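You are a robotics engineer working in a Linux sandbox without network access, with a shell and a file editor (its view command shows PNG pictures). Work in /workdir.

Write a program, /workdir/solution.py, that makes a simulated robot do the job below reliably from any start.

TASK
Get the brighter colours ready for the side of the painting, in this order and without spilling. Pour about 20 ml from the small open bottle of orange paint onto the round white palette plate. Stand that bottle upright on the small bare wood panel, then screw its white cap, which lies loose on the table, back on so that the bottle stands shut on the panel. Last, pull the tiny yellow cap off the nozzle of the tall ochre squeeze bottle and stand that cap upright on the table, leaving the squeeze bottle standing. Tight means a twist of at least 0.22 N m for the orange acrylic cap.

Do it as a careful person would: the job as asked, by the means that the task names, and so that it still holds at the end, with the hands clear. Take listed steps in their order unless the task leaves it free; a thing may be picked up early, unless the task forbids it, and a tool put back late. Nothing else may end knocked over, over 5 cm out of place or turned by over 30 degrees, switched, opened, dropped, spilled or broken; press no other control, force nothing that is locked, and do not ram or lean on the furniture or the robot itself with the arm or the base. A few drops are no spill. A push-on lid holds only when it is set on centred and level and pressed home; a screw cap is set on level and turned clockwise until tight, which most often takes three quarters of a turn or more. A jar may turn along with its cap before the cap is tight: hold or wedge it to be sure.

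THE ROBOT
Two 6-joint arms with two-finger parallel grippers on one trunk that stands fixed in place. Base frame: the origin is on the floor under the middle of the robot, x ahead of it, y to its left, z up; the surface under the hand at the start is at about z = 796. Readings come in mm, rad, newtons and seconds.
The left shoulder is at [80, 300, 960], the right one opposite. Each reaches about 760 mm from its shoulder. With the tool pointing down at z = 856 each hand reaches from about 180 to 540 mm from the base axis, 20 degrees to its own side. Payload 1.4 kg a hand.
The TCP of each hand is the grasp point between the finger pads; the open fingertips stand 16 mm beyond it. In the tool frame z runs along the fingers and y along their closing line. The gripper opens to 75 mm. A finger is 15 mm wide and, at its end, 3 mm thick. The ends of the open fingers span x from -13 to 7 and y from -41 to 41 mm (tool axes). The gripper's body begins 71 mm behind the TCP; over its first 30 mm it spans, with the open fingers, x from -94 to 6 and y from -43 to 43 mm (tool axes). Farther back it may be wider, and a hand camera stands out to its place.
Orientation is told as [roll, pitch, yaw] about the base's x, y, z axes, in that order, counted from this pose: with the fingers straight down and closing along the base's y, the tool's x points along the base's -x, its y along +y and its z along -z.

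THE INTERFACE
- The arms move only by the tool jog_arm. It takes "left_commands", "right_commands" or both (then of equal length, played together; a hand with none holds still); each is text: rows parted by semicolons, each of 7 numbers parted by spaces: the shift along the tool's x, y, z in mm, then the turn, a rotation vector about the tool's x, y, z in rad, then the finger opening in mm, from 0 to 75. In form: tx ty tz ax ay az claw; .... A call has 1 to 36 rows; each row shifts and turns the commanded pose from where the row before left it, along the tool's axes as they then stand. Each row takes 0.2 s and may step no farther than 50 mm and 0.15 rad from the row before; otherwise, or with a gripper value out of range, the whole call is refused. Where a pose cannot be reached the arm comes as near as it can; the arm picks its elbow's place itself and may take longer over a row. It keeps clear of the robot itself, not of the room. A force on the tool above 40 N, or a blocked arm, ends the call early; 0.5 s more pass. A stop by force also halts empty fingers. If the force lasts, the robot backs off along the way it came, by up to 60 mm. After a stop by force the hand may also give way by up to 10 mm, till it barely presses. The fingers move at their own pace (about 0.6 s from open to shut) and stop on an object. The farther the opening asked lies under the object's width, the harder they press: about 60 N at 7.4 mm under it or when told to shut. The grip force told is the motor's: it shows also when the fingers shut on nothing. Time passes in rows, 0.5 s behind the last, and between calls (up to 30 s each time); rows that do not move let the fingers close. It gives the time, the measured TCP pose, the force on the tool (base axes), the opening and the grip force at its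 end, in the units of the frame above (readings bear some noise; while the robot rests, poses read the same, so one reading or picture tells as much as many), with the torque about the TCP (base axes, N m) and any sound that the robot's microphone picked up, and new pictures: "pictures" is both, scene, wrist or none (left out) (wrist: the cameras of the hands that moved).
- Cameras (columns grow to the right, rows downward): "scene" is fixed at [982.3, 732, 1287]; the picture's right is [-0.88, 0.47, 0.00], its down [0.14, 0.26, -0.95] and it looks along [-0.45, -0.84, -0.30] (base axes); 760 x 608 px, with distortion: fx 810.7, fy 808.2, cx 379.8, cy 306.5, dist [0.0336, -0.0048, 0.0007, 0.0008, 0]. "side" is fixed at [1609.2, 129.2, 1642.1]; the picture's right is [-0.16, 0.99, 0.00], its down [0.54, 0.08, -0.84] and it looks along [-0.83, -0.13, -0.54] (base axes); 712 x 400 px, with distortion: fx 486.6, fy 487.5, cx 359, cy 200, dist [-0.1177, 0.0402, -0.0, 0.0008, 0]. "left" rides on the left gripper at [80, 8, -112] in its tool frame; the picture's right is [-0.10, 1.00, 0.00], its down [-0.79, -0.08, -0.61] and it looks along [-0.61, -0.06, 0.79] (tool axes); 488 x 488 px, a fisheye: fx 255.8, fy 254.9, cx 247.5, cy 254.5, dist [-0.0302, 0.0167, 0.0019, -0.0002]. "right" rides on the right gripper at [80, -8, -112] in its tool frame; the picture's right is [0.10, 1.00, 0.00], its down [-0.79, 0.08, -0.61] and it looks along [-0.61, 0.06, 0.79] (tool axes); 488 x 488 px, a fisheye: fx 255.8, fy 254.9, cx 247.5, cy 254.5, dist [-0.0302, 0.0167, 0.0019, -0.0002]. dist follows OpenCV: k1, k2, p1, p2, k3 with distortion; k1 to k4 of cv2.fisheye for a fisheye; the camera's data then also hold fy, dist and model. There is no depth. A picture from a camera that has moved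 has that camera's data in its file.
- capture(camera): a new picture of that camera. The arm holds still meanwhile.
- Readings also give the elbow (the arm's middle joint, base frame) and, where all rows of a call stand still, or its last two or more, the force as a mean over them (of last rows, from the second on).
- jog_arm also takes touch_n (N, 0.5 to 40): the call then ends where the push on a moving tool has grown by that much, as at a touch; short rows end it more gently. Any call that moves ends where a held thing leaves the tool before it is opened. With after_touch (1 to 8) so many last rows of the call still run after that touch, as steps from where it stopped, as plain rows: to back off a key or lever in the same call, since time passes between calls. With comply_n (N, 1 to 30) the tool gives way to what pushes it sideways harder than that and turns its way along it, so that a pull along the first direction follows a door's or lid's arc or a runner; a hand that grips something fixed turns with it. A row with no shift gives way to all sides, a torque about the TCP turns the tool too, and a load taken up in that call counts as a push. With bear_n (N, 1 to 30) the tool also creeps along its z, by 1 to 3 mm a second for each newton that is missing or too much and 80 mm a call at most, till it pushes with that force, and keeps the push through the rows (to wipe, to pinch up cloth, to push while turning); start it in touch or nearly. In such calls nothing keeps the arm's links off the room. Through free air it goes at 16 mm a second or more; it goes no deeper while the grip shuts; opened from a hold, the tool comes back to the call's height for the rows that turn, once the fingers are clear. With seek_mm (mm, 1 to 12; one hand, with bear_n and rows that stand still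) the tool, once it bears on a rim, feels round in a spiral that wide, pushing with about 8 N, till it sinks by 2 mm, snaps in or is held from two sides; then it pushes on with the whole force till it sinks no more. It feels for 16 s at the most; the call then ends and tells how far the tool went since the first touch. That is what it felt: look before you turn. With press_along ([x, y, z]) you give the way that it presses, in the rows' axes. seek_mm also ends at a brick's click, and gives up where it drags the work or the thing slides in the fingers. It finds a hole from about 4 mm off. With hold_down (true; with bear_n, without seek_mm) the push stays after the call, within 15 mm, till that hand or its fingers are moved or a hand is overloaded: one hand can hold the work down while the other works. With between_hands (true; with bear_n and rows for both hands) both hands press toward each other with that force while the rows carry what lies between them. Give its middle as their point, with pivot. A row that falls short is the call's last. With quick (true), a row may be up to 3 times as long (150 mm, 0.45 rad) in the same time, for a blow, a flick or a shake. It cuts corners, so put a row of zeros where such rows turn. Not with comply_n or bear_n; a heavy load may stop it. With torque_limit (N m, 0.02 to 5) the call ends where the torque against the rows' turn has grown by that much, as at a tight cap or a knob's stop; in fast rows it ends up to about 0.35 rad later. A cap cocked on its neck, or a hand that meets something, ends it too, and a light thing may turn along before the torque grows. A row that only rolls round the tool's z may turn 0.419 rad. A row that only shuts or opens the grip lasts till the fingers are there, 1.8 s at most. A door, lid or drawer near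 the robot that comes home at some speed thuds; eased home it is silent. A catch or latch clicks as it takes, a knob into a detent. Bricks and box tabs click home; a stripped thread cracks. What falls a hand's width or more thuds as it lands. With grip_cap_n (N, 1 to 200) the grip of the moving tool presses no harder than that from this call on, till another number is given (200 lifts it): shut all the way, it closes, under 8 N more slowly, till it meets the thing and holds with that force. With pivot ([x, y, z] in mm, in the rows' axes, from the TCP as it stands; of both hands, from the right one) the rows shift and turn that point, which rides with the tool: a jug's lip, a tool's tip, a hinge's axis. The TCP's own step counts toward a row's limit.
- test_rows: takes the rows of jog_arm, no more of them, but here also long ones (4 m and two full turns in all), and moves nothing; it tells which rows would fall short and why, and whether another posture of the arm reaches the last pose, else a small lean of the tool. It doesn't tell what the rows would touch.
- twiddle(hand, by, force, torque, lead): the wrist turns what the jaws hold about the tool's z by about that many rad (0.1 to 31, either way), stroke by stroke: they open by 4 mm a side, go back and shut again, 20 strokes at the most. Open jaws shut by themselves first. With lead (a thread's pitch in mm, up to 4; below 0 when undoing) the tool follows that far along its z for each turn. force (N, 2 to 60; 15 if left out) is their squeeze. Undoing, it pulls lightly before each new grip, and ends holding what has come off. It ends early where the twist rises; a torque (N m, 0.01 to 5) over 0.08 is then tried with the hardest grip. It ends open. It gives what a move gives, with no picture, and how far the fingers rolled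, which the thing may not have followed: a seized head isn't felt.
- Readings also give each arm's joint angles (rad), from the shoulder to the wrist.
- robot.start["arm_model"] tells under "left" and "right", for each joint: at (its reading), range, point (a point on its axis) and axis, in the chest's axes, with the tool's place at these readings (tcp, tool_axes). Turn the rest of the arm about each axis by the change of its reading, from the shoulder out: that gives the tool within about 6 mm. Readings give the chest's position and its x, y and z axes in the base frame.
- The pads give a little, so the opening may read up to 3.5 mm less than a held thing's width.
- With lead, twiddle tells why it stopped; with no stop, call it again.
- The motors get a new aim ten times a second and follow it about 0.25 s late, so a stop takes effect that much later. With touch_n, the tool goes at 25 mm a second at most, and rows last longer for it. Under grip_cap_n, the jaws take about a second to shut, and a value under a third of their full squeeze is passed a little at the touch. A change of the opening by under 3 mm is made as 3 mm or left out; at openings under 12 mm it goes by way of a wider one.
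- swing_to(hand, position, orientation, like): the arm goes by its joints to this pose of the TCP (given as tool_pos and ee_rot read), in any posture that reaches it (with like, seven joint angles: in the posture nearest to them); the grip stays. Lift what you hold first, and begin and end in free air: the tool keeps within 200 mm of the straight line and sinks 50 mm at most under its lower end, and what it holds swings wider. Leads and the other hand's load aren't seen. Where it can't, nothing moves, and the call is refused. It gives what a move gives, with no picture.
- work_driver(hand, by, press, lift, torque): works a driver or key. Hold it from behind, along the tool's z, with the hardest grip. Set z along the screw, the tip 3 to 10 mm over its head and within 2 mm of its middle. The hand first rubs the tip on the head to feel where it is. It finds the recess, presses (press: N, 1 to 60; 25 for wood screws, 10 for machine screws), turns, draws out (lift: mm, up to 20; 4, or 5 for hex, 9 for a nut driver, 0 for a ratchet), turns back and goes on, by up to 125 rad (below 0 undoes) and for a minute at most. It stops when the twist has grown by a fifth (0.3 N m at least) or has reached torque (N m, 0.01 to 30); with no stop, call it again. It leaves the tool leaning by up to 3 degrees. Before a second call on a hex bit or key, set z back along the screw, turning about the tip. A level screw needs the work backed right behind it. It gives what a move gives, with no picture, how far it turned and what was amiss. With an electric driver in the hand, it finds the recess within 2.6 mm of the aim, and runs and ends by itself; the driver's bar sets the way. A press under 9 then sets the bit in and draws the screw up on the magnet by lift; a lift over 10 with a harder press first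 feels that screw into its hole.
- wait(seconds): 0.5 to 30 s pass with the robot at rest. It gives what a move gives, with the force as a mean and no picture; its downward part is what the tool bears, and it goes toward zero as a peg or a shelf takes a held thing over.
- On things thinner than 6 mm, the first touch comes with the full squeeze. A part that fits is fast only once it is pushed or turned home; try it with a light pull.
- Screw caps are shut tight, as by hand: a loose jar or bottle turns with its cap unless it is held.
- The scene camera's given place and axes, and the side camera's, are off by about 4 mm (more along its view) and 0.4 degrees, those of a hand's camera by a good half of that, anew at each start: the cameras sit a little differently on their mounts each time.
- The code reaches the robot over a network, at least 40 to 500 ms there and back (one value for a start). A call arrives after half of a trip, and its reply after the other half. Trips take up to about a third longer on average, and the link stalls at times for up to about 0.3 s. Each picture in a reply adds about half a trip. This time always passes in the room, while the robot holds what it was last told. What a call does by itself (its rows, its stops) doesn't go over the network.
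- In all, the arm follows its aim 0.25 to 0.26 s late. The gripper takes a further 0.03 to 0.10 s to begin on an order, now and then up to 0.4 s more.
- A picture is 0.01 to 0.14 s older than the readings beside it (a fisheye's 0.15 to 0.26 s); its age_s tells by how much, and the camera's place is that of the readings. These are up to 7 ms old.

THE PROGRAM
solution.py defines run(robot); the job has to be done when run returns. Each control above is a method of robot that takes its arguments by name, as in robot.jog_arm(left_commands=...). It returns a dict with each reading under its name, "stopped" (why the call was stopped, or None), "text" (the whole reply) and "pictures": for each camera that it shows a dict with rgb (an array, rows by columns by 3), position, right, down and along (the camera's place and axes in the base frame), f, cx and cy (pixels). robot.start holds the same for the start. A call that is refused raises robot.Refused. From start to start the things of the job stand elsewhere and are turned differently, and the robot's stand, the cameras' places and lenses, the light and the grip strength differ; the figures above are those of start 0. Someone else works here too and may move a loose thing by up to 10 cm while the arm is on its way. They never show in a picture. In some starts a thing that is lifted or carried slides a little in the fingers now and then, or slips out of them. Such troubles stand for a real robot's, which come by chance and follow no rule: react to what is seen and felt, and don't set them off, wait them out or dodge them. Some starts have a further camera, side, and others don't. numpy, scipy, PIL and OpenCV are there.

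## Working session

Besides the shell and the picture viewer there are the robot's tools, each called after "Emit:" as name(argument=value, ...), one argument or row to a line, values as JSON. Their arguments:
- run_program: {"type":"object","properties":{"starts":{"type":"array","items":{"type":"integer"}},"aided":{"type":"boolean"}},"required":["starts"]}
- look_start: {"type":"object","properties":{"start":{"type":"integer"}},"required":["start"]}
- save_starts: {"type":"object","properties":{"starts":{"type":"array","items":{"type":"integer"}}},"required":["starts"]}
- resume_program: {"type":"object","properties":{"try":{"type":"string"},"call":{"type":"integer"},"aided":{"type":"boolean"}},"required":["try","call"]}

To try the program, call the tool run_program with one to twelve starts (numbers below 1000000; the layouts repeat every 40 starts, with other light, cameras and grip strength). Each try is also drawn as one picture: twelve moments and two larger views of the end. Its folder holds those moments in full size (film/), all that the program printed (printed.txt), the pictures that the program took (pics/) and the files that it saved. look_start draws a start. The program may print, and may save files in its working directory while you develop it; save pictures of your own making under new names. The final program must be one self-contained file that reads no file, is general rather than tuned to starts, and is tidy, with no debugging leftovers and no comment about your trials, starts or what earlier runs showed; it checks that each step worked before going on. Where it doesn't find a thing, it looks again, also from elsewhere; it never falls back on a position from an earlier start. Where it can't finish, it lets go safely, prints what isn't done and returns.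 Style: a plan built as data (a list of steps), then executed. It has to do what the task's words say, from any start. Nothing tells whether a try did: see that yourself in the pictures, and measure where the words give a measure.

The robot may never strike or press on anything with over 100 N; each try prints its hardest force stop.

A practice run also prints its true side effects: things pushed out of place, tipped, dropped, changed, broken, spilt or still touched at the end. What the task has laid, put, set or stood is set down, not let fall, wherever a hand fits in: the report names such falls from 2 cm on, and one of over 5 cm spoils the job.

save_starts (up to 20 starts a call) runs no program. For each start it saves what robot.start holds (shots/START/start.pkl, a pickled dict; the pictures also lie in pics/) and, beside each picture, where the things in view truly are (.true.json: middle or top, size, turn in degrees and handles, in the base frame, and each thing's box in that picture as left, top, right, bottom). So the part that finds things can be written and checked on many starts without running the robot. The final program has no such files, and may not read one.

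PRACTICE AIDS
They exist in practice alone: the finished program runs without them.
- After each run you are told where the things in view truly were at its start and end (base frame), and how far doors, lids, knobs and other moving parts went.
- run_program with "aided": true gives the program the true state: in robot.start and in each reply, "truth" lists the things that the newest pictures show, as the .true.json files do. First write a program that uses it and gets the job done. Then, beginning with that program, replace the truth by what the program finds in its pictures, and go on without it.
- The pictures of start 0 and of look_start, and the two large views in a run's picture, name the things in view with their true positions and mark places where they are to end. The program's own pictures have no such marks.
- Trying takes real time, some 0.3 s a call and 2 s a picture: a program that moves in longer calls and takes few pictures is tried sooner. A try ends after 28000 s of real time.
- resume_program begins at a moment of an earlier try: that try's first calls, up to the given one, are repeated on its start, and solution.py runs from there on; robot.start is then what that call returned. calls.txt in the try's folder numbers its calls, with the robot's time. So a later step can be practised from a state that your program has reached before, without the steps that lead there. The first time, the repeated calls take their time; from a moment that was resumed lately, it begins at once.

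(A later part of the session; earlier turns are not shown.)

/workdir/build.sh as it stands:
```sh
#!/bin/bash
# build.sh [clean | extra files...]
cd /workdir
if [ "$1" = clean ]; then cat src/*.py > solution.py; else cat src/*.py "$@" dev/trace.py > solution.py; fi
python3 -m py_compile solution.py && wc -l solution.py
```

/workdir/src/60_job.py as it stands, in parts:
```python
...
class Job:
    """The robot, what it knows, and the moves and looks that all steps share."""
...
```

Emit:
run_program(
  starts=[1,6,12,19],
  aided=true,
)

```text
start 1: the program ran to its end; ended at 129 s after 55 calls; force stops 0; side effects: orange acrylic tipped; spilled 106 ml or g; orange acrylic is still touched; something was spilt; picture: runs/029_start1/film.png
truly, at the start (base frame, mm): orange acrylic bottle middle [470.0, -20.0, 871.0], turned -90.0 degrees; palette plate middle [750.0, -152.0, 816.0], turned -90.0 degrees; bare wood panel middle [465.0, -189.0, 804.0], turned -162.0 degrees; yellow paint squeeze bottle middle [605.0, -262.0, 903.0], turned -90.0 degrees; orange acrylic cap middle [450.0, -310.0, 808.0], turned -90.0 degrees; green flat brush middle [402.0, 407.0, 810.0], turned 28.0 degrees; nozzle cap middle [605.0, -262.0, 1005.0], turned -90.0 degrees; taped painting middle [620.0, 208.0, 802.0], turned -92.0 degrees; paper towel roll middle [641.0, -363.0, 939.0], turned -90.0 degrees; roll's loose sheet middle [639.0, -398.0, 940.0], its own corners [[682.0, -357.0, 801.0], [586.0, -388.0, 800.0], [577.0, -379.0, 1076.0], [676.0, -346.0, 1078.0]], 7% lying open; black pencil middle [555.0, 538.0, 804.0], turned 4.0 degrees; red tube plug middle [496.0, 596.0, 810.0], turned 12.0 degrees; clear brush guard middle [567.0, 582.0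, 806.0], turned 13.0 degrees; gesso jar lid middle [438.0, 638.0, 829.0], turned -90.0 degrees; gesso jar middle [438.0, 638.0, 816.0], turned -90.0 degrees; brown pointed brush middle [573.0, 614.0, 808.0], turned -168.0 degrees
truly, at the end (base frame, mm): orange acrylic bottle middle [523.0, 12.0, 951.0], turned -131.0 degrees; palette plate middle [750.0, -152.0, 816.0], turned -90.0 degrees; bare wood panel middle [465.0, -189.0, 804.0], turned -162.0 degrees; yellow paint squeeze bottle middle [605.0, -262.0, 903.0], turned -90.0 degrees; green flat brush middle [402.0, 407.0, 810.0], turned 28.0 degrees; taped painting middle [620.0, 208.0, 802.0], turned -92.0 degrees; nozzle cap middle [605.0, -262.0, 1005.0], turned -90.0 degrees; black pencil middle [555.0, 538.0, 804.0], turned 4.0 degrees; red tube plug middle [496.0, 596.0, 810.0], turned 12.0 degrees; clear brush guard middle [567.0, 582.0, 806.0], turned 13.0 degrees; gesso jar lid middle [438.0, 638.0, 829.0], turned -90.0 degrees; gesso jar middle [438.0, 638.0, 816.0], turned -90.0 degrees; brown pointed brush middle [573.0, 614.0, 808.0], turned -168.0 degrees; clear brush tube middle [571.0, 613.0, 810.0], turned 12.0 degrees; paper towel roll middle [641.0, -363.0, 939.0], turned -90.0 degrees; pink eraser middle [525.0, 654.0, 806.0], turned -76.0 degrees
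truly, parts that move: pail's wire loop turns from 0 (shut) to 85 (open) degrees: -0 at the start, -0 to -0 on the way, -0 at the end; teal spray bottle trigger turns from 0 (shut) to 18 (open) degrees: -0 at the start, -0 to -0 on the way, -0 at the end
About 19 ml of paint lie on the plate.
tilt 119.67873417345373
All done.

start 6: the program ran to its end; ended at 156 s after 56 calls; force stops 0; side effects: orange acrylic tipped; spilled 110 ml or g; orange acrylic is still touched; something was spilt; picture: runs/029_start6/film.png
truly, at the start (base frame, mm): orange acrylic bottle middle [335.0, -144.0, 871.0], turned -24.0 degrees; palette plate middle [750.0, -252.0, 816.0], turned -90.0 degrees; bare wood panel middle [426.0, -292.0, 804.0], turned -90.0 degrees; yellow paint squeeze bottle middle [570.0, -361.0, 903.0], turned -74.0 degrees; green flat brush middle [402.0, 307.0, 810.0], turned 28.0 degrees; orange acrylic cap middle [450.0, -410.0, 808.0], turned -90.0 degrees; nozzle cap middle [570.0, -361.0, 1005.0], turned -74.0 degrees; black pencil middle [555.0, 438.0, 804.0], turned 4.0 degrees; red tube plug middle [496.0, 496.0, 810.0], turned 12.0 degrees; gesso jar lid middle [438.0, 538.0, 829.0], turned -90.0 degrees; gesso jar middle [438.0, 538.0, 816.0], turned -90.0 degrees; clear brush guard middle [567.0, 482.0, 806.0], turned 13.0 degrees; brown pointed brush middle [573.0, 514.0, 808.0], turned -168.0 degrees; clear brush tube middle [571.0, 513.0, 810.0], turned 12.0 degrees; pink eraser middle [525.0, 554.0, 806.0], turned -76.0 degrees; paper towel roll middle [641.0, -463.0, 939.0], turned -90.0 degrees
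truly, at the end (base frame, mm): orange acrylic bottle middle [520.0, 13.0, 949.0], turned -167.0 degrees; palette plate middle [750.0, -252.0, 816.0], turned -90.0 degrees; bare wood panel middle [426.0, -292.0, 804.0], turned -90.0 degrees; yellow paint squeeze bottle middle [570.0, -361.0, 903.0], turned -74.0 degrees; green flat brush middle [402.0, 307.0, 810.0], turned 28.0 degrees; taped painting middle [620.0, 108.0, 802.0], turned -92.0 degrees; black pencil middle [555.0, 438.0, 804.0], turned 4.0 degrees; red tube plug middle [496.0, 496.0, 810.0], turned 12.0 degrees; gesso jar lid middle [438.0, 538.0, 829.0], turned -90.0 degrees; gesso jar middle [438.0, 538.0, 816.0], turned -90.0 degrees; clear brush guard middle [567.0, 482.0, 806.0], turned 13.0 degrees; brown pointed brush middle [573.0, 514.0, 808.0], turned -168.0 degrees; clear brush tube middle [571.0, 513.0, 810.0], turned 12.0 degrees; pink eraser middle [525.0, 554.0, 806.0], turned -76.0 degrees; nozzle cap middle [570.0, -361.0, 1005.0], turned -74.0 degrees; white study panel middle [485.0, 710.0, 804.0], turned -87.0 degrees
truly, parts that move: pail's wire loop turns from 0 (shut) to 85 (open) degrees: -0 at the start, -0 to -0 on the way, -0 at the end
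About 20 ml of paint lie on the plate.
tilt 119.31579139572075
All done.

start 12: the program ran to its end; ended at 137 s after 56 calls; force stops 0; side effects: orange acrylic tipped; spilled 97 ml or g; orange acrylic is still touched; something was spilt; picture: runs/029_start12/film.png
truly, at the start (base frame, mm): orange acrylic bottle middle [520.0, -20.0, 871.0], turned -90.0 degrees; palette plate middle [800.0, -152.0, 816.0], turned -90.0 degrees; bare wood panel middle [480.0, -185.0, 804.0], turned 169.0 degrees; yellow paint squeeze bottle middle [634.0, -222.0, 903.0], turned -175.0 degrees; orange acrylic cap middle [500.0, -310.0, 808.0], turned -90.0 degrees; green flat brush middle [452.0, 407.0, 810.0], turned 28.0 degrees; nozzle cap middle [634.0, -222.0, 1005.0], turned -175.0 degrees; taped painting middle [670.0, 208.0, 802.0], turned -92.0 degrees; paper towel roll middle [691.0, -363.0, 939.0], turned -90.0 degrees; roll's loose sheet middle [689.0, -398.0, 940.0], its own corners [[732.0, -357.0, 801.0], [636.0, -388.0, 800.0], [627.0, -379.0, 1076.0], [726.0, -346.0, 1078.0]], 7% lying open; black pencil middle [605.0, 538.0, 804.0], turned 4.0 degrees; red tube plug middle [546.0, 596.0, 810.0], turned 12.0 degrees; gesso jar lid middle [488.0, 638.0, 829.0], turned -90.0 degrees; gesso jar middle [488.0, 638.0, 816.0], turned -90.0 degrees; clear brush guard middle [617.0, 582.0, 806.0], turned 13.0 degrees; brown pointed brush middle [623.0, 614.0, 808.0], turned -168.0 degrees
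truly, at the end (base frame, mm): orange acrylic bottle middle [531.0, 17.0, 952.0], turned -144.0 degrees; palette plate middle [800.0, -152.0, 816.0], turned -90.0 degrees; bare wood panel middle [480.0, -185.0, 804.0], turned 169.0 degrees; yellow paint squeeze bottle middle [634.0, -222.0, 903.0], turned -175.0 degrees; green flat brush middle [452.0, 407.0, 810.0], turned 28.0 degrees; nozzle cap middle [634.0, -222.0, 1005.0], turned -175.0 degrees; taped painting middle [670.0, 208.0, 802.0], turned -92.0 degrees; black pencil middle [605.0, 538.0, 804.0], turned 4.0 degrees; red tube plug middle [546.0, 596.0, 810.0], turned 12.0 degrees; orange acrylic cap middle [500.0, -310.0, 808.0], turned -90.0 degrees; gesso jar lid middle [488.0, 638.0, 829.0], turned -90.0 degrees; gesso jar middle [488.0, 638.0, 816.0], turned -90.0 degrees; clear brush guard middle [617.0, 582.0, 806.0], turned 13.0 degrees; brown pointed brush middle [623.0, 614.0, 808.0], turned -168.0 degrees; clear brush tube middle [621.0, 613.0, 810.0], turned 12.0 degrees; paper towel roll middle [691.0, -363.0, 939.0], turned -90.0 degrees
truly, parts that move: pail's wire loop turns from 0 (shut) to 85 (open) degrees: -0 at the start, -0 to -0 on the way, -0 at the end
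About 19 ml of paint lie on the plate.
tilt 119.40833105748261
All done.

start 19: the program ran to its end; ended at 144 s after 57 calls; force stops 0; side effects: orange acrylic tipped; spilled 95 ml or g; orange acrylic is still touched; something was spilt; picture: runs/029_start19/film.png
truly, at the start (base frame, mm): orange acrylic bottle middle [413.0, 2.0, 871.0], turned 176.0 degrees; palette plate middle [800.0, -152.0, 816.0], turned -90.0 degrees; bare wood panel middle [504.0, -188.0, 804.0], turned 99.0 degrees; yellow paint squeeze bottle middle [655.0, -262.0, 903.0], turned -90.0 degrees; orange acrylic cap middle [500.0, -310.0, 808.0], turned -90.0 degrees; green flat brush middle [452.0, 407.0, 810.0], turned 28.0 degrees; nozzle cap middle [655.0, -262.0, 1005.0], turned -90.0 degrees; taped painting middle [670.0, 208.0, 802.0], turned -92.0 degrees; paper towel roll middle [691.0, -363.0, 939.0], turned -90.0 degrees; roll's loose sheet middle [689.0, -398.0, 940.0], its own corners [[732.0, -357.0, 801.0], [636.0, -388.0, 800.0], [627.0, -379.0, 1076.0], [726.0, -346.0, 1078.0]], 7% lying open; black pencil middle [605.0, 538.0, 804.0], turned 4.0 degrees; red tube plug middle [546.0, 596.0, 810.0], turned 12.0 degrees; gesso jar lid middle [488.0, 638.0, 829.0], turned -90.0 degrees; gesso jar middle [488.0, 638.0, 816.0], turned -90.0 degrees; clear brush guard middle [617.0, 582.0, 806.0], turned 13.0 degrees; brown pointed brush middle [623.0, 614.0, 808.0], turned -168.0 degrees
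truly, at the end (base frame, mm): orange acrylic bottle middle [531.0, 14.0, 952.0], turned -23.0 degrees; palette plate middle [800.0, -152.0, 816.0], turned -90.0 degrees; bare wood panel middle [504.0, -188.0, 804.0], turned 99.0 degrees; yellow paint squeeze bottle middle [655.0, -262.0, 903.0], turned -90.0 degrees; green flat brush middle [452.0, 407.0, 810.0], turned 28.0 degrees; taped painting middle [670.0, 208.0, 802.0], turned -92.0 degrees; nozzle cap middle [655.0, -262.0, 1005.0], turned -90.0 degrees; black pencil middle [605.0, 538.0, 804.0], turned 4.0 degrees; red tube plug middle [546.0, 596.0, 810.0], turned 12.0 degrees; orange acrylic cap middle [500.0, -310.0, 808.0], turned -90.0 degrees; gesso jar lid middle [488.0, 638.0, 829.0], turned -90.0 degrees; gesso jar middle [488.0, 638.0, 816.0], turned -90.0 degrees; clear brush guard middle [617.0, 582.0, 806.0], turned 13.0 degrees; brown pointed brush middle [623.0, 614.0, 808.0], turned -168.0 degrees; clear brush tube middle [621.0, 613.0, 810.0], turned 12.0 degrees; paper towel roll middle [691.0, -363.0, 939.0], turned -90.0 degrees
truly, parts that move: pail's wire loop turns from 0 (shut) to 85 (open) degrees: -0 at the start, -0 to -0 on the way, -0 at the end
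About 19 ml of paint lie on the plate.
tilt 119.58619180140713
All done.
```

```bash
cd /workdir && cat > dev/noside.py <<'E'

_jinit=Job.__init__
def _jinit2(s,r): _jinit(s,r);s.fixed=["scene"]
Job.__init__=_jinit2
E
./build.sh dev/noside.py
```

```text
1893 solution.py
```

Emit:
run_program(
  starts=[384,388,364,368,374,376,380,381,382,383,385,387],
)

```text
start 384: the program ran to its end; ended at 470 s after 252 calls; force stops 0; side effects: none; picture: runs/030_start384/film.png
truly, at the start (base frame, mm): orange acrylic bottle middle [730.0, -95.0, 871.0], turned 59.0 degrees; palette plate middle [598.0, -500.0, 816.0], turned -180.0 degrees; bare wood panel middle [550.0, -218.0, 804.0], turned 13.0 degrees; yellow paint squeeze bottle middle [488.0, -355.0, 903.0], turned 180.0 degrees; orange acrylic cap middle [440.0, -200.0, 808.0], turned -180.0 degrees; paper towel roll middle [387.0, -391.0, 939.0], turned 180.0 degrees; roll's loose sheet middle [352.0, -389.0, 940.0], its own corners [[393.0, -432.0, 801.0], [362.0, -336.0, 800.0], [369.0, -326.0, 1076.0], [404.0, -426.0, 1078.0]], 7% lying open; nozzle cap middle [488.0, -355.0, 1005.0], turned 180.0 degrees; black flat brush middle [349.0, -522.0, 902.0], turned -3.0 degrees; wide wash brush middle [345.0, -545.0, 901.0], turned -10.0 degrees; water pail middle [402.0, -550.0, 856.0], turned 180.0 degrees; pail's wire loop middle [407.0, -645.0, 898.0], turned to -0.0 degrees (shut 0.0, open 85.0)
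truly, at the end (base frame, mm): orange acrylic bottle middle [554.0, -200.0, 875.0], turned -13.0 degrees; palette plate middle [598.0, -500.0, 816.0], turned 180.0 degrees; bare wood panel middle [550.0, -218.0, 804.0], turned 13.0 degrees; yellow paint squeeze bottle middle [488.0, -355.0, 903.0], turned -179.0 degrees; orange acrylic cap middle [554.0, -200.0, 937.0], turned -75.0 degrees; nozzle cap middle [440.0, -199.0, 805.0], turned -126.0 degrees; paper towel roll middle [387.0, -391.0, 939.0], turned 180.0 degrees; roll's loose sheet middle [352.0, -389.0, 940.0], its own corners [[393.0, -432.0, 801.0], [362.0, -336.0, 800.0], [369.0, -326.0, 1076.0], [404.0, -426.0, 1078.0]], 7% lying open; black flat brush middle [349.0, -522.0, 902.0], turned -3.0 degrees
truly, parts that move: pail's wire loop turns from 0 (shut) to 85 (open) degrees: -0 at the start, -0 to -0 on the way, -0 at the end; teal spray bottle trigger turns from 0 (shut) to 18 (open) degrees: -0 at the start, -0 to -0 on the way, -0 at the end
About 22 ml of paint lie on the plate.
The white cap is tight: it stood a twist of 0.65 N m.
All done.

start 388: the program ran to its end; ended at 560 s after 334 calls; force stops 1, the hardest at 40 N; side effects: orange acrylic tipped; raw panel was pushed out of place; picture: runs/030_start388/film.png
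truly, at the start (base frame, mm): orange acrylic bottle middle [470.0, -20.0, 871.0], turned -90.0 degrees; palette plate middle [750.0, -152.0, 816.0], turned -90.0 degrees; bare wood panel middle [459.0, -217.0, 804.0], turned 91.0 degrees; yellow paint squeeze bottle middle [539.0, -337.0, 903.0], turned -84.0 degrees; orange acrylic cap middle [450.0, -310.0, 808.0], turned -90.0 degrees; green flat brush middle [402.0, 407.0, 810.0], turned 28.0 degrees; nozzle cap middle [539.0, -337.0, 1005.0], turned -84.0 degrees; taped painting middle [620.0, 208.0, 802.0], turned -92.0 degrees; paper towel roll middle [641.0, -363.0, 939.0], turned -90.0 degrees; roll's loose sheet middle [639.0, -398.0, 940.0], its own corners [[682.0, -357.0, 801.0], [586.0, -388.0, 800.0], [577.0, -379.0, 1076.0], [676.0, -346.0, 1078.0]], 7% lying open; black pencil middle [555.0, 538.0, 804.0], turned 4.0 degrees; red tube plug middle [496.0, 596.0, 810.0], turned 12.0 degrees; clear brush guard middle [567.0, 582.0, 806.0], turned 13.0 degrees; gesso jar lid middle [438.0, 638.0, 829.0], turned -90.0 degrees; gesso jar middle [438.0, 638.0, 816.0], turned -90.0 degrees; brown pointed brush middle [573.0, 614.0, 808.0], turned -168.0 degrees
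truly, at the end (base frame, mm): orange acrylic bottle middle [551.0, -263.0, 824.0], turned -123.0 degrees; palette plate middle [750.0, -152.0, 816.0], turned -90.0 degrees; bare wood panel middle [389.0, -210.0, 804.0], turned 59.0 degrees; yellow paint squeeze bottle middle [539.0, -337.0, 903.0], turned -84.0 degrees; nozzle cap middle [539.0, -337.0, 1005.0], turned -84.0 degrees; green flat brush middle [402.0, 407.0, 810.0], turned 28.0 degrees; taped painting middle [620.0, 208.0, 802.0], turned -92.0 degrees; paper towel roll middle [641.0, -363.0, 939.0], turned -90.0 degrees; roll's loose sheet middle [639.0, -398.0, 940.0], its own corners [[682.0, -357.0, 801.0], [586.0, -388.0, 800.0], [577.0, -379.0, 1076.0], [676.0, -346.0, 1078.0]], 7% lying open; black pencil middle [555.0, 538.0, 804.0], turned 4.0 degrees; orange acrylic cap middle [603.0, -296.0, 824.0], turned 57.0 degrees; red tube plug middle [496.0, 596.0, 810.0], turned 12.0 degrees; clear brush guard middle [567.0, 582.0, 806.0], turned 13.0 degrees; gesso jar lid middle [438.0, 638.0, 829.0], turned -90.0 degrees; gesso jar middle [438.0, 638.0, 816.0], turned -90.0 degrees; brown pointed brush middle [573.0, 614.0, 808.0], turned -168.0 degrees
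truly, parts that move: pail's wire loop turns from 0 (shut) to 85 (open) degrees: -0 at the start, -0 to -0 on the way, -0 at the end; teal spray bottle trigger turns from 0 (shut) to 18 (open) degrees: -0 at the start, -0 to -0 on the way, -0 at the end
  (call 20) Could not take the orange bottle: the right arm was stopped: stopped in row 7 (right hand): the held thing left the tool; the commanded pose is now the measured one.
  (call 44) Could not pour 20 ml on the plate: the right arm was stopped: stopped in row 4 (right hand): the arm was blocked; the commanded pose is now the measured one.
About 21 ml of paint lie on the plate.
  (call 188) Could not take the white cap: the right arm was stopped: stopped in row 4 (right hand): the force on the tool passed its limit at 40 N (the readings are from after the stop); the commanded pose is now the measured one.
The white cap is tight: it stood a twist of 0.68 N m.
  (call 290) Could not let go of the bottle: the bottle was not found.
  (call 310) Could not let go of the bottle: the bottle was not found.
  (call 330) Could not let go of the bottle: the bottle was not found.
Not done: let go of the bottle; pull the yellow cap off; stand the yellow cap on the table; take the hands away.

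start 364: the program ran to its end; ended at 369 s after 195 calls; force stops 0; side effects: none; picture: runs/030_start364/film.png
truly, at the start (base frame, mm): orange acrylic bottle middle [367.0, -43.0, 871.0], turned -121.0 degrees; palette plate middle [750.0, -152.0, 816.0], turned -90.0 degrees; bare wood panel middle [440.0, -185.0, 804.0], turned 0.0 degrees; yellow paint squeeze bottle middle [573.0, -213.0, 903.0], turned -41.0 degrees; orange acrylic cap middle [450.0, -310.0, 808.0], turned -90.0 degrees; green flat brush middle [402.0, 407.0, 810.0], turned 28.0 degrees; nozzle cap middle [573.0, -213.0, 1005.0], turned -41.0 degrees; taped painting middle [620.0, 208.0, 802.0], turned -92.0 degrees; paper towel roll middle [641.0, -363.0, 939.0], turned -90.0 degrees; roll's loose sheet middle [639.0, -398.0, 940.0], its own corners [[682.0, -357.0, 801.0], [586.0, -388.0, 800.0], [577.0, -379.0, 1076.0], [676.0, -346.0, 1078.0]], 7% lying open; black pencil middle [555.0, 538.0, 804.0], turned 4.0 degrees; red tube plug middle [496.0, 596.0, 810.0], turned 12.0 degrees; clear brush guard middle [567.0, 582.0, 806.0], turned 13.0 degrees; gesso jar lid middle [438.0, 638.0, 829.0], turned -90.0 degrees; gesso jar middle [438.0, 638.0, 816.0], turned -90.0 degrees; brown pointed brush middle [573.0, 614.0, 808.0], turned -168.0 degrees
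truly, at the end (base frame, mm): orange acrylic bottle middle [440.0, -184.0, 875.0], turned -147.0 degrees; palette plate middle [750.0, -152.0, 816.0], turned -90.0 degrees; bare wood panel middle [440.0, -185.0, 804.0], turned 0.0 degrees; yellow paint squeeze bottle middle [573.0, -213.0, 903.0], turned -41.0 degrees; orange acrylic cap middle [440.0, -184.0, 937.0], turned 10.0 degrees; green flat brush middle [402.0, 407.0, 810.0], turned 28.0 degrees; taped painting middle [620.0, 208.0, 802.0], turned -92.0 degrees; nozzle cap middle [451.0, -315.0, 805.0], turned 29.0 degrees; paper towel roll middle [641.0, -363.0, 939.0], turned -90.0 degrees; roll's loose sheet middle [639.0, -398.0, 940.0], its own corners [[682.0, -357.0, 801.0], [586.0, -388.0, 800.0], [577.0, -379.0, 1076.0], [676.0, -346.0, 1078.0]], 7% lying open; black pencil middle [555.0, 538.0, 804.0], turned 4.0 degrees; red tube plug middle [496.0, 596.0, 810.0], turned 12.0 degrees; clear brush guard middle [567.0, 582.0, 806.0], turned 13.0 degrees; gesso jar lid middle [438.0, 638.0, 829.0], turned -90.0 degrees; gesso jar middle [438.0, 638.0, 816.0], turned -90.0 degrees; brown pointed brush middle [573.0, 614.0, 808.0], turned -168.0 degrees
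truly, parts that move: pail's wire loop turns from 0 (shut) to 85 (open) degrees: -0 at the start, -0 to -0 on the way, -0 at the end
About 21 ml of paint lie on the plate.
The white cap is tight: it stood a twist of 0.74 N m.
All done.

start 368: the program ran to its end; ended at 446 s after 263 calls; force stops 0; side effects: none; picture: runs/030_start368/film.png
truly, at the start (base frame, mm): orange acrylic bottle middle [470.0, -20.0, 871.0], turned -90.0 degrees; palette plate middle [750.0, -152.0, 816.0], turned -90.0 degrees; bare wood panel middle [457.0, -183.0, 804.0], turned -102.0 degrees; yellow paint squeeze bottle middle [605.0, -262.0, 903.0], turned -90.0 degrees; orange acrylic cap middle [450.0, -310.0, 808.0], turned -90.0 degrees; green flat brush middle [402.0, 407.0, 810.0], turned 28.0 degrees; nozzle cap middle [605.0, -262.0, 1005.0], turned -90.0 degrees; taped painting middle [620.0, 208.0, 802.0], turned -92.0 degrees; paper towel roll middle [641.0, -363.0, 939.0], turned -90.0 degrees; roll's loose sheet middle [639.0, -398.0, 940.0], its own corners [[682.0, -357.0, 801.0], [586.0, -388.0, 800.0], [577.0, -379.0, 1076.0], [676.0, -346.0, 1078.0]], 7% lying open; black pencil middle [555.0, 538.0, 804.0], turned 4.0 degrees; red tube plug middle [496.0, 596.0, 810.0], turned 12.0 degrees; clear brush guard middle [567.0, 582.0, 806.0], turned 13.0 degrees; gesso jar lid middle [438.0, 638.0, 829.0], turned -90.0 degrees; gesso jar middle [438.0, 638.0, 816.0], turned -90.0 degrees; brown pointed brush middle [573.0, 614.0, 808.0], turned -168.0 degrees
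truly, at the end (base frame, mm): orange acrylic bottle middle [460.0, -185.0, 875.0], turned 152.0 degrees; palette plate middle [750.0, -152.0, 816.0], turned -90.0 degrees; bare wood panel middle [458.0, -182.0, 804.0], turned -102.0 degrees; yellow paint squeeze bottle middle [605.0, -262.0, 903.0], turned -90.0 degrees; orange acrylic cap middle [460.0, -185.0, 937.0], turned -4.0 degrees; green flat brush middle [402.0, 407.0, 810.0], turned 28.0 degrees; nozzle cap middle [450.0, -312.0, 805.0], turned 11.0 degrees; taped painting middle [620.0, 208.0, 802.0], turned -92.0 degrees; paper towel roll middle [641.0, -363.0, 939.0], turned -90.0 degrees; roll's loose sheet middle [639.0, -398.0, 940.0], its own corners [[682.0, -357.0, 801.0], [586.0, -388.0, 800.0], [577.0, -379.0, 1076.0], [676.0, -346.0, 1078.0]], 7% lying open; black pencil middle [555.0, 538.0, 804.0], turned 4.0 degrees; red tube plug middle [496.0, 596.0, 810.0], turned 12.0 degrees; gesso jar lid middle [438.0, 638.0, 829.0], turned -90.0 degrees; clear brush guard middle [567.0, 582.0, 806.0], turned 13.0 degrees; gesso jar middle [438.0, 638.0, 816.0], turned -90.0 degrees; brown pointed brush middle [573.0, 614.0, 808.0], turned -168.0 degrees
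truly, parts that move: pail's wire loop turns from 0 (shut) to 85 (open) degrees: -0 at the start, -0 to -0 on the way, -0 at the end
About 21 ml of paint lie on the plate.
The white cap is tight: it stood a twist of 0.71 N m.
All done.

start 374: the program ran to its end; ended at 316 s after 198 calls; force stops 0; side effects: none; picture: runs/030_start374/film.png
truly, at the start (base frame, mm): orange acrylic bottle middle [470.0, -20.0, 871.0], turned -90.0 degrees; palette plate middle [750.0, -152.0, 816.0], turned -90.0 degrees; bare wood panel middle [446.0, -201.0, 804.0], turned 87.0 degrees; yellow paint squeeze bottle middle [605.0, -262.0, 903.0], turned -90.0 degrees; orange acrylic cap middle [450.0, -310.0, 808.0], turned -90.0 degrees; green flat brush middle [402.0, 407.0, 810.0], turned 28.0 degrees; nozzle cap middle [605.0, -262.0, 1005.0], turned -90.0 degrees; taped painting middle [620.0, 208.0, 802.0], turned -92.0 degrees; paper towel roll middle [641.0, -363.0, 939.0], turned -90.0 degrees; roll's loose sheet middle [639.0, -398.0, 940.0], its own corners [[682.0, -357.0, 801.0], [586.0, -388.0, 800.0], [577.0, -379.0, 1076.0], [676.0, -346.0, 1078.0]], 7% lying open; black pencil middle [555.0, 538.0, 804.0], turned 4.0 degrees; red tube plug middle [496.0, 596.0, 810.0], turned 12.0 degrees; clear brush guard middle [567.0, 582.0, 806.0], turned 13.0 degrees; gesso jar lid middle [438.0, 638.0, 829.0], turned -90.0 degrees; gesso jar middle [438.0, 638.0, 816.0], turned -90.0 degrees; brown pointed brush middle [573.0, 614.0, 808.0], turned -168.0 degrees
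truly, at the end (base frame, mm): orange acrylic bottle middle [449.0, -203.0, 875.0], turned 153.0 degrees; palette plate middle [750.0, -152.0, 816.0], turned -90.0 degrees; bare wood panel middle [446.0, -201.0, 804.0], turned 87.0 degrees; yellow paint squeeze bottle middle [604.0, -262.0, 903.0], turned -90.0 degrees; orange acrylic cap middle [449.0, -203.0, 937.0], turned -9.0 degrees; green flat brush middle [402.0, 407.0, 810.0], turned 28.0 degrees; nozzle cap middle [451.0, -314.0, 805.0], turned 1.0 degrees; taped painting middle [620.0, 208.0, 802.0], turned -92.0 degrees; paper towel roll middle [641.0, -363.0, 939.0], turned -90.0 degrees; roll's loose sheet middle [639.0, -398.0, 940.0], its own corners [[682.0, -357.0, 801.0], [586.0, -388.0, 800.0], [577.0, -379.0, 1076.0], [676.0, -346.0, 1078.0]], 7% lying open; black pencil middle [555.0, 538.0, 804.0], turned 4.0 degrees; clear brush guard middle [567.0, 582.0, 806.0], turned 13.0 degrees; brown pointed brush middle [573.0, 614.0, 808.0], turned -168.0 degrees; clear brush tube middle [571.0, 613.0, 810.0], turned 12.0 degrees; pink eraser middle [525.0, 654.0, 806.0], turned -76.0 degrees; black flat brush middle [772.0, -401.0, 902.0], turned 87.0 degrees
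truly, parts that move: pail's wire loop turns from 0 (shut) to 85 (open) degrees: -0 at the start, -0 to -0 on the way, -0 at the end; teal spray bottle trigger turns from 0 (shut) to 18 (open) degrees: -0 at the start, -0 to -0 on the way, -0 at the end
About 20 ml of paint lie on the plate.
The white cap is tight: it stood a twist of 0.62 N m.
All done.

start 376: the program ran to its end; ended at 308 s after 194 calls; force stops 0; side effects: none; picture: runs/030_start376/film.png
truly, at the start (base frame, mm): orange acrylic bottle middle [416.0, -27.0, 871.0], turned -84.0 degrees; palette plate middle [800.0, -152.0, 816.0], turned -90.0 degrees; bare wood panel middle [490.0, -185.0, 804.0], turned 0.0 degrees; yellow paint squeeze bottle middle [610.0, -263.0, 903.0], turned -157.0 degrees; orange acrylic cap middle [500.0, -310.0, 808.0], turned -90.0 degrees; green flat brush middle [452.0, 407.0, 810.0], turned 28.0 degrees; nozzle cap middle [610.0, -263.0, 1005.0], turned -157.0 degrees; taped painting middle [670.0, 208.0, 802.0], turned -92.0 degrees; paper towel roll middle [691.0, -363.0, 939.0], turned -90.0 degrees; roll's loose sheet middle [689.0, -398.0, 940.0], its own corners [[732.0, -357.0, 801.0], [636.0, -388.0, 800.0], [627.0, -379.0, 1076.0], [726.0, -346.0, 1078.0]], 7% lying open; black pencil middle [605.0, 538.0, 804.0], turned 4.0 degrees; red tube plug middle [546.0, 596.0, 810.0], turned 12.0 degrees; gesso jar lid middle [488.0, 638.0, 829.0], turned -90.0 degrees; gesso jar middle [488.0, 638.0, 816.0], turned -90.0 degrees; clear brush guard middle [617.0, 582.0, 806.0], turned 13.0 degrees; brown pointed brush middle [623.0, 614.0, 808.0], turned -168.0 degrees
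truly, at the end (base frame, mm): orange acrylic bottle middle [492.0, -187.0, 875.0], turned 163.0 degrees; palette plate middle [800.0, -152.0, 816.0], turned -90.0 degrees; bare wood panel middle [490.0, -185.0, 804.0], turned 0.0 degrees; yellow paint squeeze bottle middle [610.0, -263.0, 903.0], turned -157.0 degrees; orange acrylic cap middle [492.0, -187.0, 937.0], turned 28.0 degrees; green flat brush middle [452.0, 407.0, 810.0], turned 28.0 degrees; nozzle cap middle [500.0, -312.0, 805.0], turned -101.0 degrees; taped painting middle [670.0, 208.0, 802.0], turned -92.0 degrees; paper towel roll middle [691.0, -363.0, 939.0], turned -90.0 degrees; roll's loose sheet middle [689.0, -398.0, 940.0], its own corners [[732.0, -357.0, 801.0], [636.0, -388.0, 800.0], [627.0, -379.0, 1076.0], [726.0, -346.0, 1078.0]], 7% lying open; black pencil middle [605.0, 538.0, 804.0], turned 4.0 degrees; red tube plug middle [546.0, 596.0, 810.0], turned 12.0 degrees; gesso jar lid middle [488.0, 638.0, 829.0], turned -90.0 degrees; gesso jar middle [488.0, 638.0, 816.0], turned -90.0 degrees; clear brush guard middle [617.0, 582.0, 806.0], turned 13.0 degrees; brown pointed brush middle [623.0, 614.0, 808.0], turned -168.0 degrees
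truly, parts that move: pail's wire loop turns from 0 (shut) to 85 (open) degrees: -0 at the start, -0 to -0 on the way, -0 at the end
About 19 ml of paint lie on the plate.
The white cap is tight: it stood a twist of 0.75 N m.
All done.

start 380: the program ran to its end; ended at 298 s after 192 calls; force stops 0; side effects: none; picture: runs/030_start380/film.png
truly, at the start (base frame, mm): orange acrylic bottle middle [415.0, -23.0, 871.0], turned -53.0 degrees; palette plate middle [800.0, -202.0, 816.0], turned -90.0 degrees; bare wood panel middle [490.0, -235.0, 804.0], turned 0.0 degrees; yellow paint squeeze bottle middle [574.0, -417.0, 903.0], turned 114.0 degrees; green flat brush middle [452.0, 357.0, 810.0], turned 28.0 degrees; orange acrylic cap middle [500.0, -360.0, 808.0], turned -90.0 degrees; nozzle cap middle [574.0, -417.0, 1005.0], turned 114.0 degrees; black pencil middle [605.0, 488.0, 804.0], turned 4.0 degrees; red tube plug middle [546.0, 546.0, 810.0], turned 12.0 degrees; gesso jar lid middle [488.0, 588.0, 829.0], turned -90.0 degrees; gesso jar middle [488.0, 588.0, 816.0], turned -90.0 degrees; taped painting middle [670.0, 158.0, 802.0], turned -92.0 degrees; paper towel roll middle [691.0, -413.0, 939.0], turned -90.0 degrees; clear brush guard middle [617.0, 532.0, 806.0], turned 13.0 degrees; roll's loose sheet middle [689.0, -448.0, 940.0], its own corners [[732.0, -407.0, 801.0], [636.0, -438.0, 800.0], [627.0, -429.0, 1076.0], [726.0, -396.0, 1078.0]], 7% lying open; brown pointed brush middle [623.0, 564.0, 808.0], turned -168.0 degrees
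truly, at the end (base frame, mm): orange acrylic bottle middle [475.0, -214.0, 875.0], turned -83.0 degrees; palette plate middle [800.0, -202.0, 816.0], turned -90.0 degrees; bare wood panel middle [491.0, -235.0, 804.0], turned 0.0 degrees; yellow paint squeeze bottle middle [574.0, -417.0, 903.0], turned 114.0 degrees; orange acrylic cap middle [475.0, -214.0, 937.0], turned 104.0 degrees; green flat brush middle [452.0, 357.0, 810.0], turned 28.0 degrees; nozzle cap middle [503.0, -361.0, 805.0], turned 95.0 degrees; black pencil middle [605.0, 488.0, 804.0], turned 4.0 degrees; red tube plug middle [546.0, 546.0, 810.0], turned 12.0 degrees; gesso jar middle [488.0, 588.0, 816.0], turned -90.0 degrees; taped painting middle [670.0, 158.0, 802.0], turned -92.0 degrees; paper towel roll middle [691.0, -413.0, 939.0], turned -90.0 degrees; clear brush guard middle [617.0, 532.0, 806.0], turned 13.0 degrees; roll's loose sheet middle [689.0, -448.0, 940.0], its own corners [[732.0, -407.0, 801.0], [636.0, -438.0, 800.0], [627.0, -429.0, 1076.0], [726.0, -396.0, 1078.0]], 7% lying open; brown pointed brush middle [623.0, 564.0, 808.0], turned -168.0 degrees; clear brush tube middle [621.0, 563.0, 810.0], turned 12.0 degrees
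truly, parts that move: pail's wire loop turns from 0 (shut) to 85 (open) degrees: -0 at the start, -0 to -0 on the way, -0 at the end
About 18 ml of paint lie on the plate.
The white cap is tight: it stood a twist of 0.77 N m.
All done.

start 381: the program ran to its end; ended at 257 s after 210 calls; force stops 0; side effects: none; picture: runs/030_start381/film.png
truly, at the start (base frame, mm): orange acrylic bottle middle [470.0, -20.0, 871.0], turned -90.0 degrees; palette plate middle [750.0, -152.0, 816.0], turned -90.0 degrees; bare wood panel middle [459.0, -174.0, 804.0], turned 83.0 degrees; yellow paint squeeze bottle middle [557.0, -304.0, 903.0], turned 90.0 degrees; orange acrylic cap middle [450.0, -310.0, 808.0], turned -90.0 degrees; green flat brush middle [402.0, 407.0, 810.0], turned 28.0 degrees; nozzle cap middle [557.0, -304.0, 1005.0], turned 90.0 degrees; taped painting middle [620.0, 208.0, 802.0], turned -92.0 degrees; paper towel roll middle [641.0, -363.0, 939.0], turned -90.0 degrees; roll's loose sheet middle [639.0, -398.0, 940.0], its own corners [[682.0, -357.0, 801.0], [586.0, -388.0, 800.0], [577.0, -379.0, 1076.0], [676.0, -346.0, 1078.0]], 7% lying open; black pencil middle [555.0, 538.0, 804.0], turned 4.0 degrees; red tube plug middle [496.0, 596.0, 810.0], turned 12.0 degrees; clear brush guard middle [567.0, 582.0, 806.0], turned 13.0 degrees; gesso jar lid middle [438.0, 638.0, 829.0], turned -90.0 degrees; gesso jar middle [438.0, 638.0, 816.0], turned -90.0 degrees; brown pointed brush middle [573.0, 614.0, 808.0], turned -168.0 degrees
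truly, at the end (base frame, mm): orange acrylic bottle middle [466.0, -175.0, 875.0], turned 164.0 degrees; palette plate middle [750.0, -152.0, 816.0], turned -90.0 degrees; bare wood panel middle [459.0, -174.0, 804.0], turned 83.0 degrees; yellow paint squeeze bottle middle [557.0, -304.0, 903.0], turned 90.0 degrees; nozzle cap middle [557.0, -304.0, 1005.0], turned 90.0 degrees; green flat brush middle [402.0, 407.0, 810.0], turned 28.0 degrees; paper towel roll middle [641.0, -363.0, 939.0], turned -90.0 degrees; taped painting middle [620.0, 208.0, 802.0], turned -92.0 degrees; roll's loose sheet middle [639.0, -398.0, 940.0], its own corners [[682.0, -357.0, 801.0], [586.0, -388.0, 800.0], [577.0, -379.0, 1076.0], [676.0, -346.0, 1078.0]], 7% lying open; orange acrylic cap middle [558.0, -185.0, 808.0], turned -16.0 degrees; black pencil middle [555.0, 538.0, 804.0], turned 4.0 degrees; clear brush guard middle [567.0, 582.0, 806.0], turned 13.0 degrees; gesso jar lid middle [438.0, 638.0, 829.0], turned -90.0 degrees; brown pointed brush middle [573.0, 614.0, 808.0], turned -168.0 degrees; clear brush tube middle [571.0, 613.0, 810.0], turned 12.0 degrees; black flat brush middle [772.0, -401.0, 902.0], turned 87.0 degrees
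truly, parts that move: pail's wire loop turns from 0 (shut) to 85 (open) degrees: -0 at the start, -0 to -0 on the way, -0 at the end; teal spray bottle trigger turns from 0 (shut) to 18 (open) degrees: -0 at the start, -0 to -0 on the way, -0 at the end
About 19 ml of paint lie on the plate.
  (call 152) Could not screw the white cap tight: the fingers missed the cap.
  (call 173) Could not take the white cap: the fingers did not close on the cap.
  (call 198) Could not take the white cap: there is no room to reach the cap.
  (call 199) Could not take the white cap: there is no room to reach the cap.
  (call 200) Could not take the white cap: there is no room to reach the cap.
  (call 201) Could not take the white cap: there is no room to reach the cap.
Not done: take the white cap; set the white cap on the neck; screw the white cap tight; let go of the bottle; pull the yellow cap off; stand the yellow cap on the table; take the hands away.

start 382: the program ran to its end; ended at 424 s after 283 calls; force stops 0; side effects: none; picture: runs/030_start382/film.png
truly, at the start (base frame, mm): orange acrylic bottle middle [386.0, -44.0, 871.0], turned 159.0 degrees; palette plate middle [800.0, -202.0, 816.0], turned -90.0 degrees; bare wood panel middle [516.0, -241.0, 804.0], turned -168.0 degrees; yellow paint squeeze bottle middle [587.0, -408.0, 903.0], turned 166.0 degrees; green flat brush middle [452.0, 357.0, 810.0], turned 28.0 degrees; orange acrylic cap middle [500.0, -360.0, 808.0], turned -90.0 degrees; nozzle cap middle [587.0, -408.0, 1005.0], turned 166.0 degrees; black pencil middle [605.0, 488.0, 804.0], turned 4.0 degrees; red tube plug middle [546.0, 546.0, 810.0], turned 12.0 degrees; gesso jar lid middle [488.0, 588.0, 829.0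], turned -90.0 degrees; gesso jar middle [488.0, 588.0, 816.0], turned -90.0 degrees; paper towel roll middle [691.0, -413.0, 939.0], turned -90.0 degrees; taped painting middle [670.0, 158.0, 802.0], turned -92.0 degrees; clear brush guard middle [617.0, 532.0, 806.0], turned 13.0 degrees; roll's loose sheet middle [689.0, -448.0, 940.0], its own corners [[732.0, -407.0, 801.0], [636.0, -438.0, 800.0], [627.0, -429.0, 1076.0], [726.0, -396.0, 1078.0]], 7% lying open; brown pointed brush middle [623.0, 564.0, 808.0], turned -168.0 degrees
truly, at the end (base frame, mm): orange acrylic bottle middle [509.0, -231.0, 875.0], turned 32.0 degrees; palette plate middle [800.0, -202.0, 816.0], turned -90.0 degrees; bare wood panel middle [517.0, -240.0, 804.0], turned -168.0 degrees; yellow paint squeeze bottle middle [586.0, -408.0, 903.0], turned 166.0 degrees; green flat brush middle [452.0, 357.0, 810.0], turned 28.0 degrees; orange acrylic cap middle [509.0, -231.0, 937.0], turned 75.0 degrees; nozzle cap middle [505.0, -362.0, 805.0], turned 167.0 degrees; black pencil middle [605.0, 488.0, 804.0], turned 4.0 degrees; red tube plug middle [546.0, 546.0, 810.0], turned 12.0 degrees; taped painting middle [670.0, 158.0, 802.0], turned -92.0 degrees; clear brush guard middle [617.0, 532.0, 806.0], turned 13.0 degrees; paper towel roll middle [691.0, -413.0, 939.0], turned -90.0 degrees; roll's loose sheet middle [689.0, -448.0, 940.0], its own corners [[732.0, -407.0, 801.0], [636.0, -438.0, 800.0], [627.0, -429.0, 1076.0], [726.0, -396.0, 1078.0]], 7% lying open; brown pointed brush middle [623.0, 564.0, 808.0], turned -168.0 degrees; clear brush tube middle [621.0, 563.0, 810.0], turned 12.0 degrees; pink eraser middle [575.0, 604.0, 806.0], turned -76.0 degrees
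truly, parts that move: pail's wire loop turns from 0 (shut) to 85 (open) degrees: -0 at the start, -0 to -0 on the way, -0 at the end
About 20 ml of paint lie on the plate.
The white cap is tight: it stood a twist of 0.74 N m.
All done.

start 383: the program ran to its end; ended at 386 s after 207 calls; force stops 0; side effects: none; picture: runs/030_start383/film.png
truly, at the start (base frame, mm): orange acrylic bottle middle [401.0, -36.0, 871.0], turned -76.0 degrees; palette plate middle [800.0, -152.0, 816.0], turned -90.0 degrees; bare wood panel middle [490.0, -185.0, 804.0], turned 0.0 degrees; yellow paint squeeze bottle middle [575.0, -368.0, 903.0], turned -94.0 degrees; orange acrylic cap middle [500.0, -310.0, 808.0], turned -90.0 degrees; green flat brush middle [452.0, 407.0, 810.0], turned 28.0 degrees; nozzle cap middle [575.0, -368.0, 1005.0], turned -94.0 degrees; taped painting middle [670.0, 208.0, 802.0], turned -92.0 degrees; paper towel roll middle [691.0, -363.0, 939.0], turned -90.0 degrees; roll's loose sheet middle [689.0, -398.0, 940.0], its own corners [[732.0, -357.0, 801.0], [636.0, -388.0, 800.0], [627.0, -379.0, 1076.0], [726.0, -346.0, 1078.0]], 7% lying open; black pencil middle [605.0, 538.0, 804.0], turned 4.0 degrees; red tube plug middle [546.0, 596.0, 810.0], turned 12.0 degrees; gesso jar lid middle [488.0, 638.0, 829.0], turned -90.0 degrees; gesso jar middle [488.0, 638.0, 816.0], turned -90.0 degrees; clear brush guard middle [617.0, 582.0, 806.0], turned 13.0 degrees; brown pointed brush middle [623.0, 614.0, 808.0], turned -168.0 degrees
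truly, at the end (base frame, mm): orange acrylic bottle middle [493.0, -185.0, 875.0], turned 164.0 degrees; palette plate middle [800.0, -152.0, 816.0], turned -90.0 degrees; bare wood panel middle [490.0, -185.0, 804.0], turned 0.0 degrees; yellow paint squeeze bottle middle [575.0, -368.0, 903.0], turned -94.0 degrees; orange acrylic cap middle [493.0, -185.0, 937.0], turned 74.0 degrees; green flat brush middle [452.0, 407.0, 810.0], turned 28.0 degrees; nozzle cap middle [502.0, -312.0, 805.0], turned -106.0 degrees; taped painting middle [670.0, 208.0, 802.0], turned -92.0 degrees; paper towel roll middle [691.0, -363.0, 939.0], turned -90.0 degrees; roll's loose sheet middle [689.0, -398.0, 940.0], its own corners [[732.0, -357.0, 801.0], [636.0, -388.0, 800.0], [627.0, -379.0, 1076.0], [726.0, -346.0, 1078.0]], 7% lying open; black pencil middle [605.0, 538.0, 804.0], turned 4.0 degrees; red tube plug middle [546.0, 596.0, 810.0], turned 12.0 degrees; clear brush guard middle [617.0, 582.0, 806.0], turned 13.0 degrees; brown pointed brush middle [623.0, 614.0, 808.0], turned -168.0 degrees; clear brush tube middle [621.0, 613.0, 810.0], turned 12.0 degrees; pink eraser middle [575.0, 654.0, 806.0], turned -76.0 degrees
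truly, parts that move: pail's wire loop turns from 0 (shut) to 85 (open) degrees: -0 at the start, -0 to -0 on the way, -0 at the end
About 20 ml of paint lie on the plate.
The white cap is tight: it stood a twist of 0.56 N m.
All done.

start 385: the program ran to its end; ended at 453 s after 235 calls; force stops 0; side effects: none; picture: runs/030_start385/film.png
truly, at the start (base frame, mm): orange acrylic bottle middle [470.0, -20.0, 871.0], turned -90.0 degrees; palette plate middle [750.0, -152.0, 816.0], turned -90.0 degrees; bare wood panel middle [440.0, -185.0, 804.0], turned 0.0 degrees; yellow paint squeeze bottle middle [569.0, -155.0, 903.0], turned -72.0 degrees; orange acrylic cap middle [450.0, -310.0, 808.0], turned -90.0 degrees; green flat brush middle [402.0, 407.0, 810.0], turned 28.0 degrees; taped painting middle [620.0, 208.0, 802.0], turned -92.0 degrees; nozzle cap middle [569.0, -155.0, 1005.0], turned -72.0 degrees; paper towel roll middle [641.0, -363.0, 939.0], turned -90.0 degrees; roll's loose sheet middle [639.0, -398.0, 940.0], its own corners [[682.0, -357.0, 801.0], [586.0, -388.0, 800.0], [577.0, -379.0, 1076.0], [676.0, -346.0, 1078.0]], 7% lying open; black pencil middle [555.0, 538.0, 804.0], turned 4.0 degrees; red tube plug middle [496.0, 596.0, 810.0], turned 12.0 degrees; clear brush guard middle [567.0, 582.0, 806.0], turned 13.0 degrees; gesso jar lid middle [438.0, 638.0, 829.0], turned -90.0 degrees; gesso jar middle [438.0, 638.0, 816.0], turned -90.0 degrees; brown pointed brush middle [573.0, 614.0, 808.0], turned -168.0 degrees
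truly, at the end (base frame, mm): orange acrylic bottle middle [445.0, -187.0, 875.0], turned -90.0 degrees; palette plate middle [750.0, -152.0, 816.0], turned -90.0 degrees; bare wood panel middle [440.0, -185.0, 804.0], turned 0.0 degrees; yellow paint squeeze bottle middle [568.0, -155.0, 903.0], turned -72.0 degrees; orange acrylic cap middle [445.0, -187.0, 937.0], turned 3.0 degrees; green flat brush middle [402.0, 407.0, 810.0], turned 28.0 degrees; nozzle cap middle [451.0, -309.0, 805.0], turned -20.0 degrees; taped painting middle [620.0, 208.0, 802.0], turned -92.0 degrees; paper towel roll middle [641.0, -363.0, 939.0], turned -90.0 degrees; roll's loose sheet middle [639.0, -398.0, 940.0], its own corners [[682.0, -357.0, 801.0], [586.0, -388.0, 800.0], [577.0, -379.0, 1076.0], [676.0, -346.0, 1078.0]], 7% lying open; black pencil middle [555.0, 538.0, 804.0], turned 4.0 degrees; red tube plug middle [496.0, 596.0, 810.0], turned 12.0 degrees; clear brush guard middle [567.0, 582.0, 806.0], turned 13.0 degrees; gesso jar lid middle [438.0, 638.0, 829.0], turned -90.0 degrees; gesso jar middle [438.0, 638.0, 816.0], turned -90.0 degrees; brown pointed brush middle [573.0, 614.0, 808.0], turned -168.0 degrees
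truly, parts that move: pail's wire loop turns from 0 (shut) to 85 (open) degrees: -0 at the start, -0 to -0 on the way, -0 at the end; teal spray bottle trigger turns from 0 (shut) to 18 (open) degrees: -0 at the start, -0 to -0 on the way, -0 at the end
About 21 ml of paint lie on the plate.
The white cap is tight: it stood a twist of 0.75 N m.
All done.

start 387: the program ran to its end; ended at 333 s after 207 calls; force stops 0; side effects: none; picture: runs/030_start387/film.png
truly, at the start (base frame, mm): orange acrylic bottle middle [352.0, -65.0, 871.0], turned -72.0 degrees; palette plate middle [750.0, -202.0, 816.0], turned -90.0 degrees; bare wood panel middle [434.0, -244.0, 804.0], turned -101.0 degrees; yellow paint squeeze bottle middle [575.0, -319.0, 903.0], turned -86.0 degrees; green flat brush middle [402.0, 357.0, 810.0], turned 28.0 degrees; orange acrylic cap middle [450.0, -360.0, 808.0], turned -90.0 degrees; nozzle cap middle [575.0, -319.0, 1005.0], turned -86.0 degrees; black pencil middle [555.0, 488.0, 804.0], turned 4.0 degrees; paper towel roll middle [641.0, -413.0, 939.0], turned -90.0 degrees; taped painting middle [620.0, 158.0, 802.0], turned -92.0 degrees; red tube plug middle [496.0, 546.0, 810.0], turned 12.0 degrees; roll's loose sheet middle [639.0, -448.0, 940.0], its own corners [[682.0, -407.0, 801.0], [586.0, -438.0, 800.0], [577.0, -429.0, 1076.0], [676.0, -396.0, 1078.0]], 7% lying open; gesso jar lid middle [438.0, 588.0, 829.0], turned -90.0 degrees; clear brush guard middle [567.0, 532.0, 806.0], turned 13.0 degrees; gesso jar middle [438.0, 588.0, 816.0], turned -90.0 degrees; brown pointed brush middle [573.0, 564.0, 808.0], turned -168.0 degrees
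truly, at the end (base frame, mm): orange acrylic bottle middle [435.0, -244.0, 875.0], turned -103.0 degrees; palette plate middle [750.0, -202.0, 816.0], turned -90.0 degrees; bare wood panel middle [434.0, -244.0, 804.0], turned -101.0 degrees; yellow paint squeeze bottle middle [575.0, -319.0, 903.0], turned -86.0 degrees; orange acrylic cap middle [435.0, -244.0, 937.0], turned 22.0 degrees; green flat brush middle [402.0, 357.0, 810.0], turned 28.0 degrees; black pencil middle [555.0, 488.0, 804.0], turned 4.0 degrees; nozzle cap middle [455.0, -368.0, 805.0], turned 0.0 degrees; paper towel roll middle [641.0, -413.0, 939.0], turned -90.0 degrees; taped painting middle [620.0, 158.0, 802.0], turned -92.0 degrees; red tube plug middle [496.0, 546.0, 810.0], turned 12.0 degrees; roll's loose sheet middle [639.0, -448.0, 940.0], its own corners [[682.0, -407.0, 801.0], [586.0, -438.0, 800.0], [577.0, -429.0, 1076.0], [676.0, -396.0, 1078.0]], 7% lying open; gesso jar lid middle [438.0, 588.0, 829.0], turned -90.0 degrees; clear brush guard middle [567.0, 532.0, 806.0], turned 13.0 degrees; gesso jar middle [438.0, 588.0, 816.0], turned -90.0 degrees; brown pointed brush middle [573.0, 564.0, 808.0], turned -168.0 degrees
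truly, parts that move: pail's wire loop turns from 0 (shut) to 85 (open) degrees: -0 at the start, -0 to -0 on the way, -0 at the end
About 20 ml of paint lie on the plate.
The white cap is tight: it stood a twist of 0.71 N m.
All done.
```

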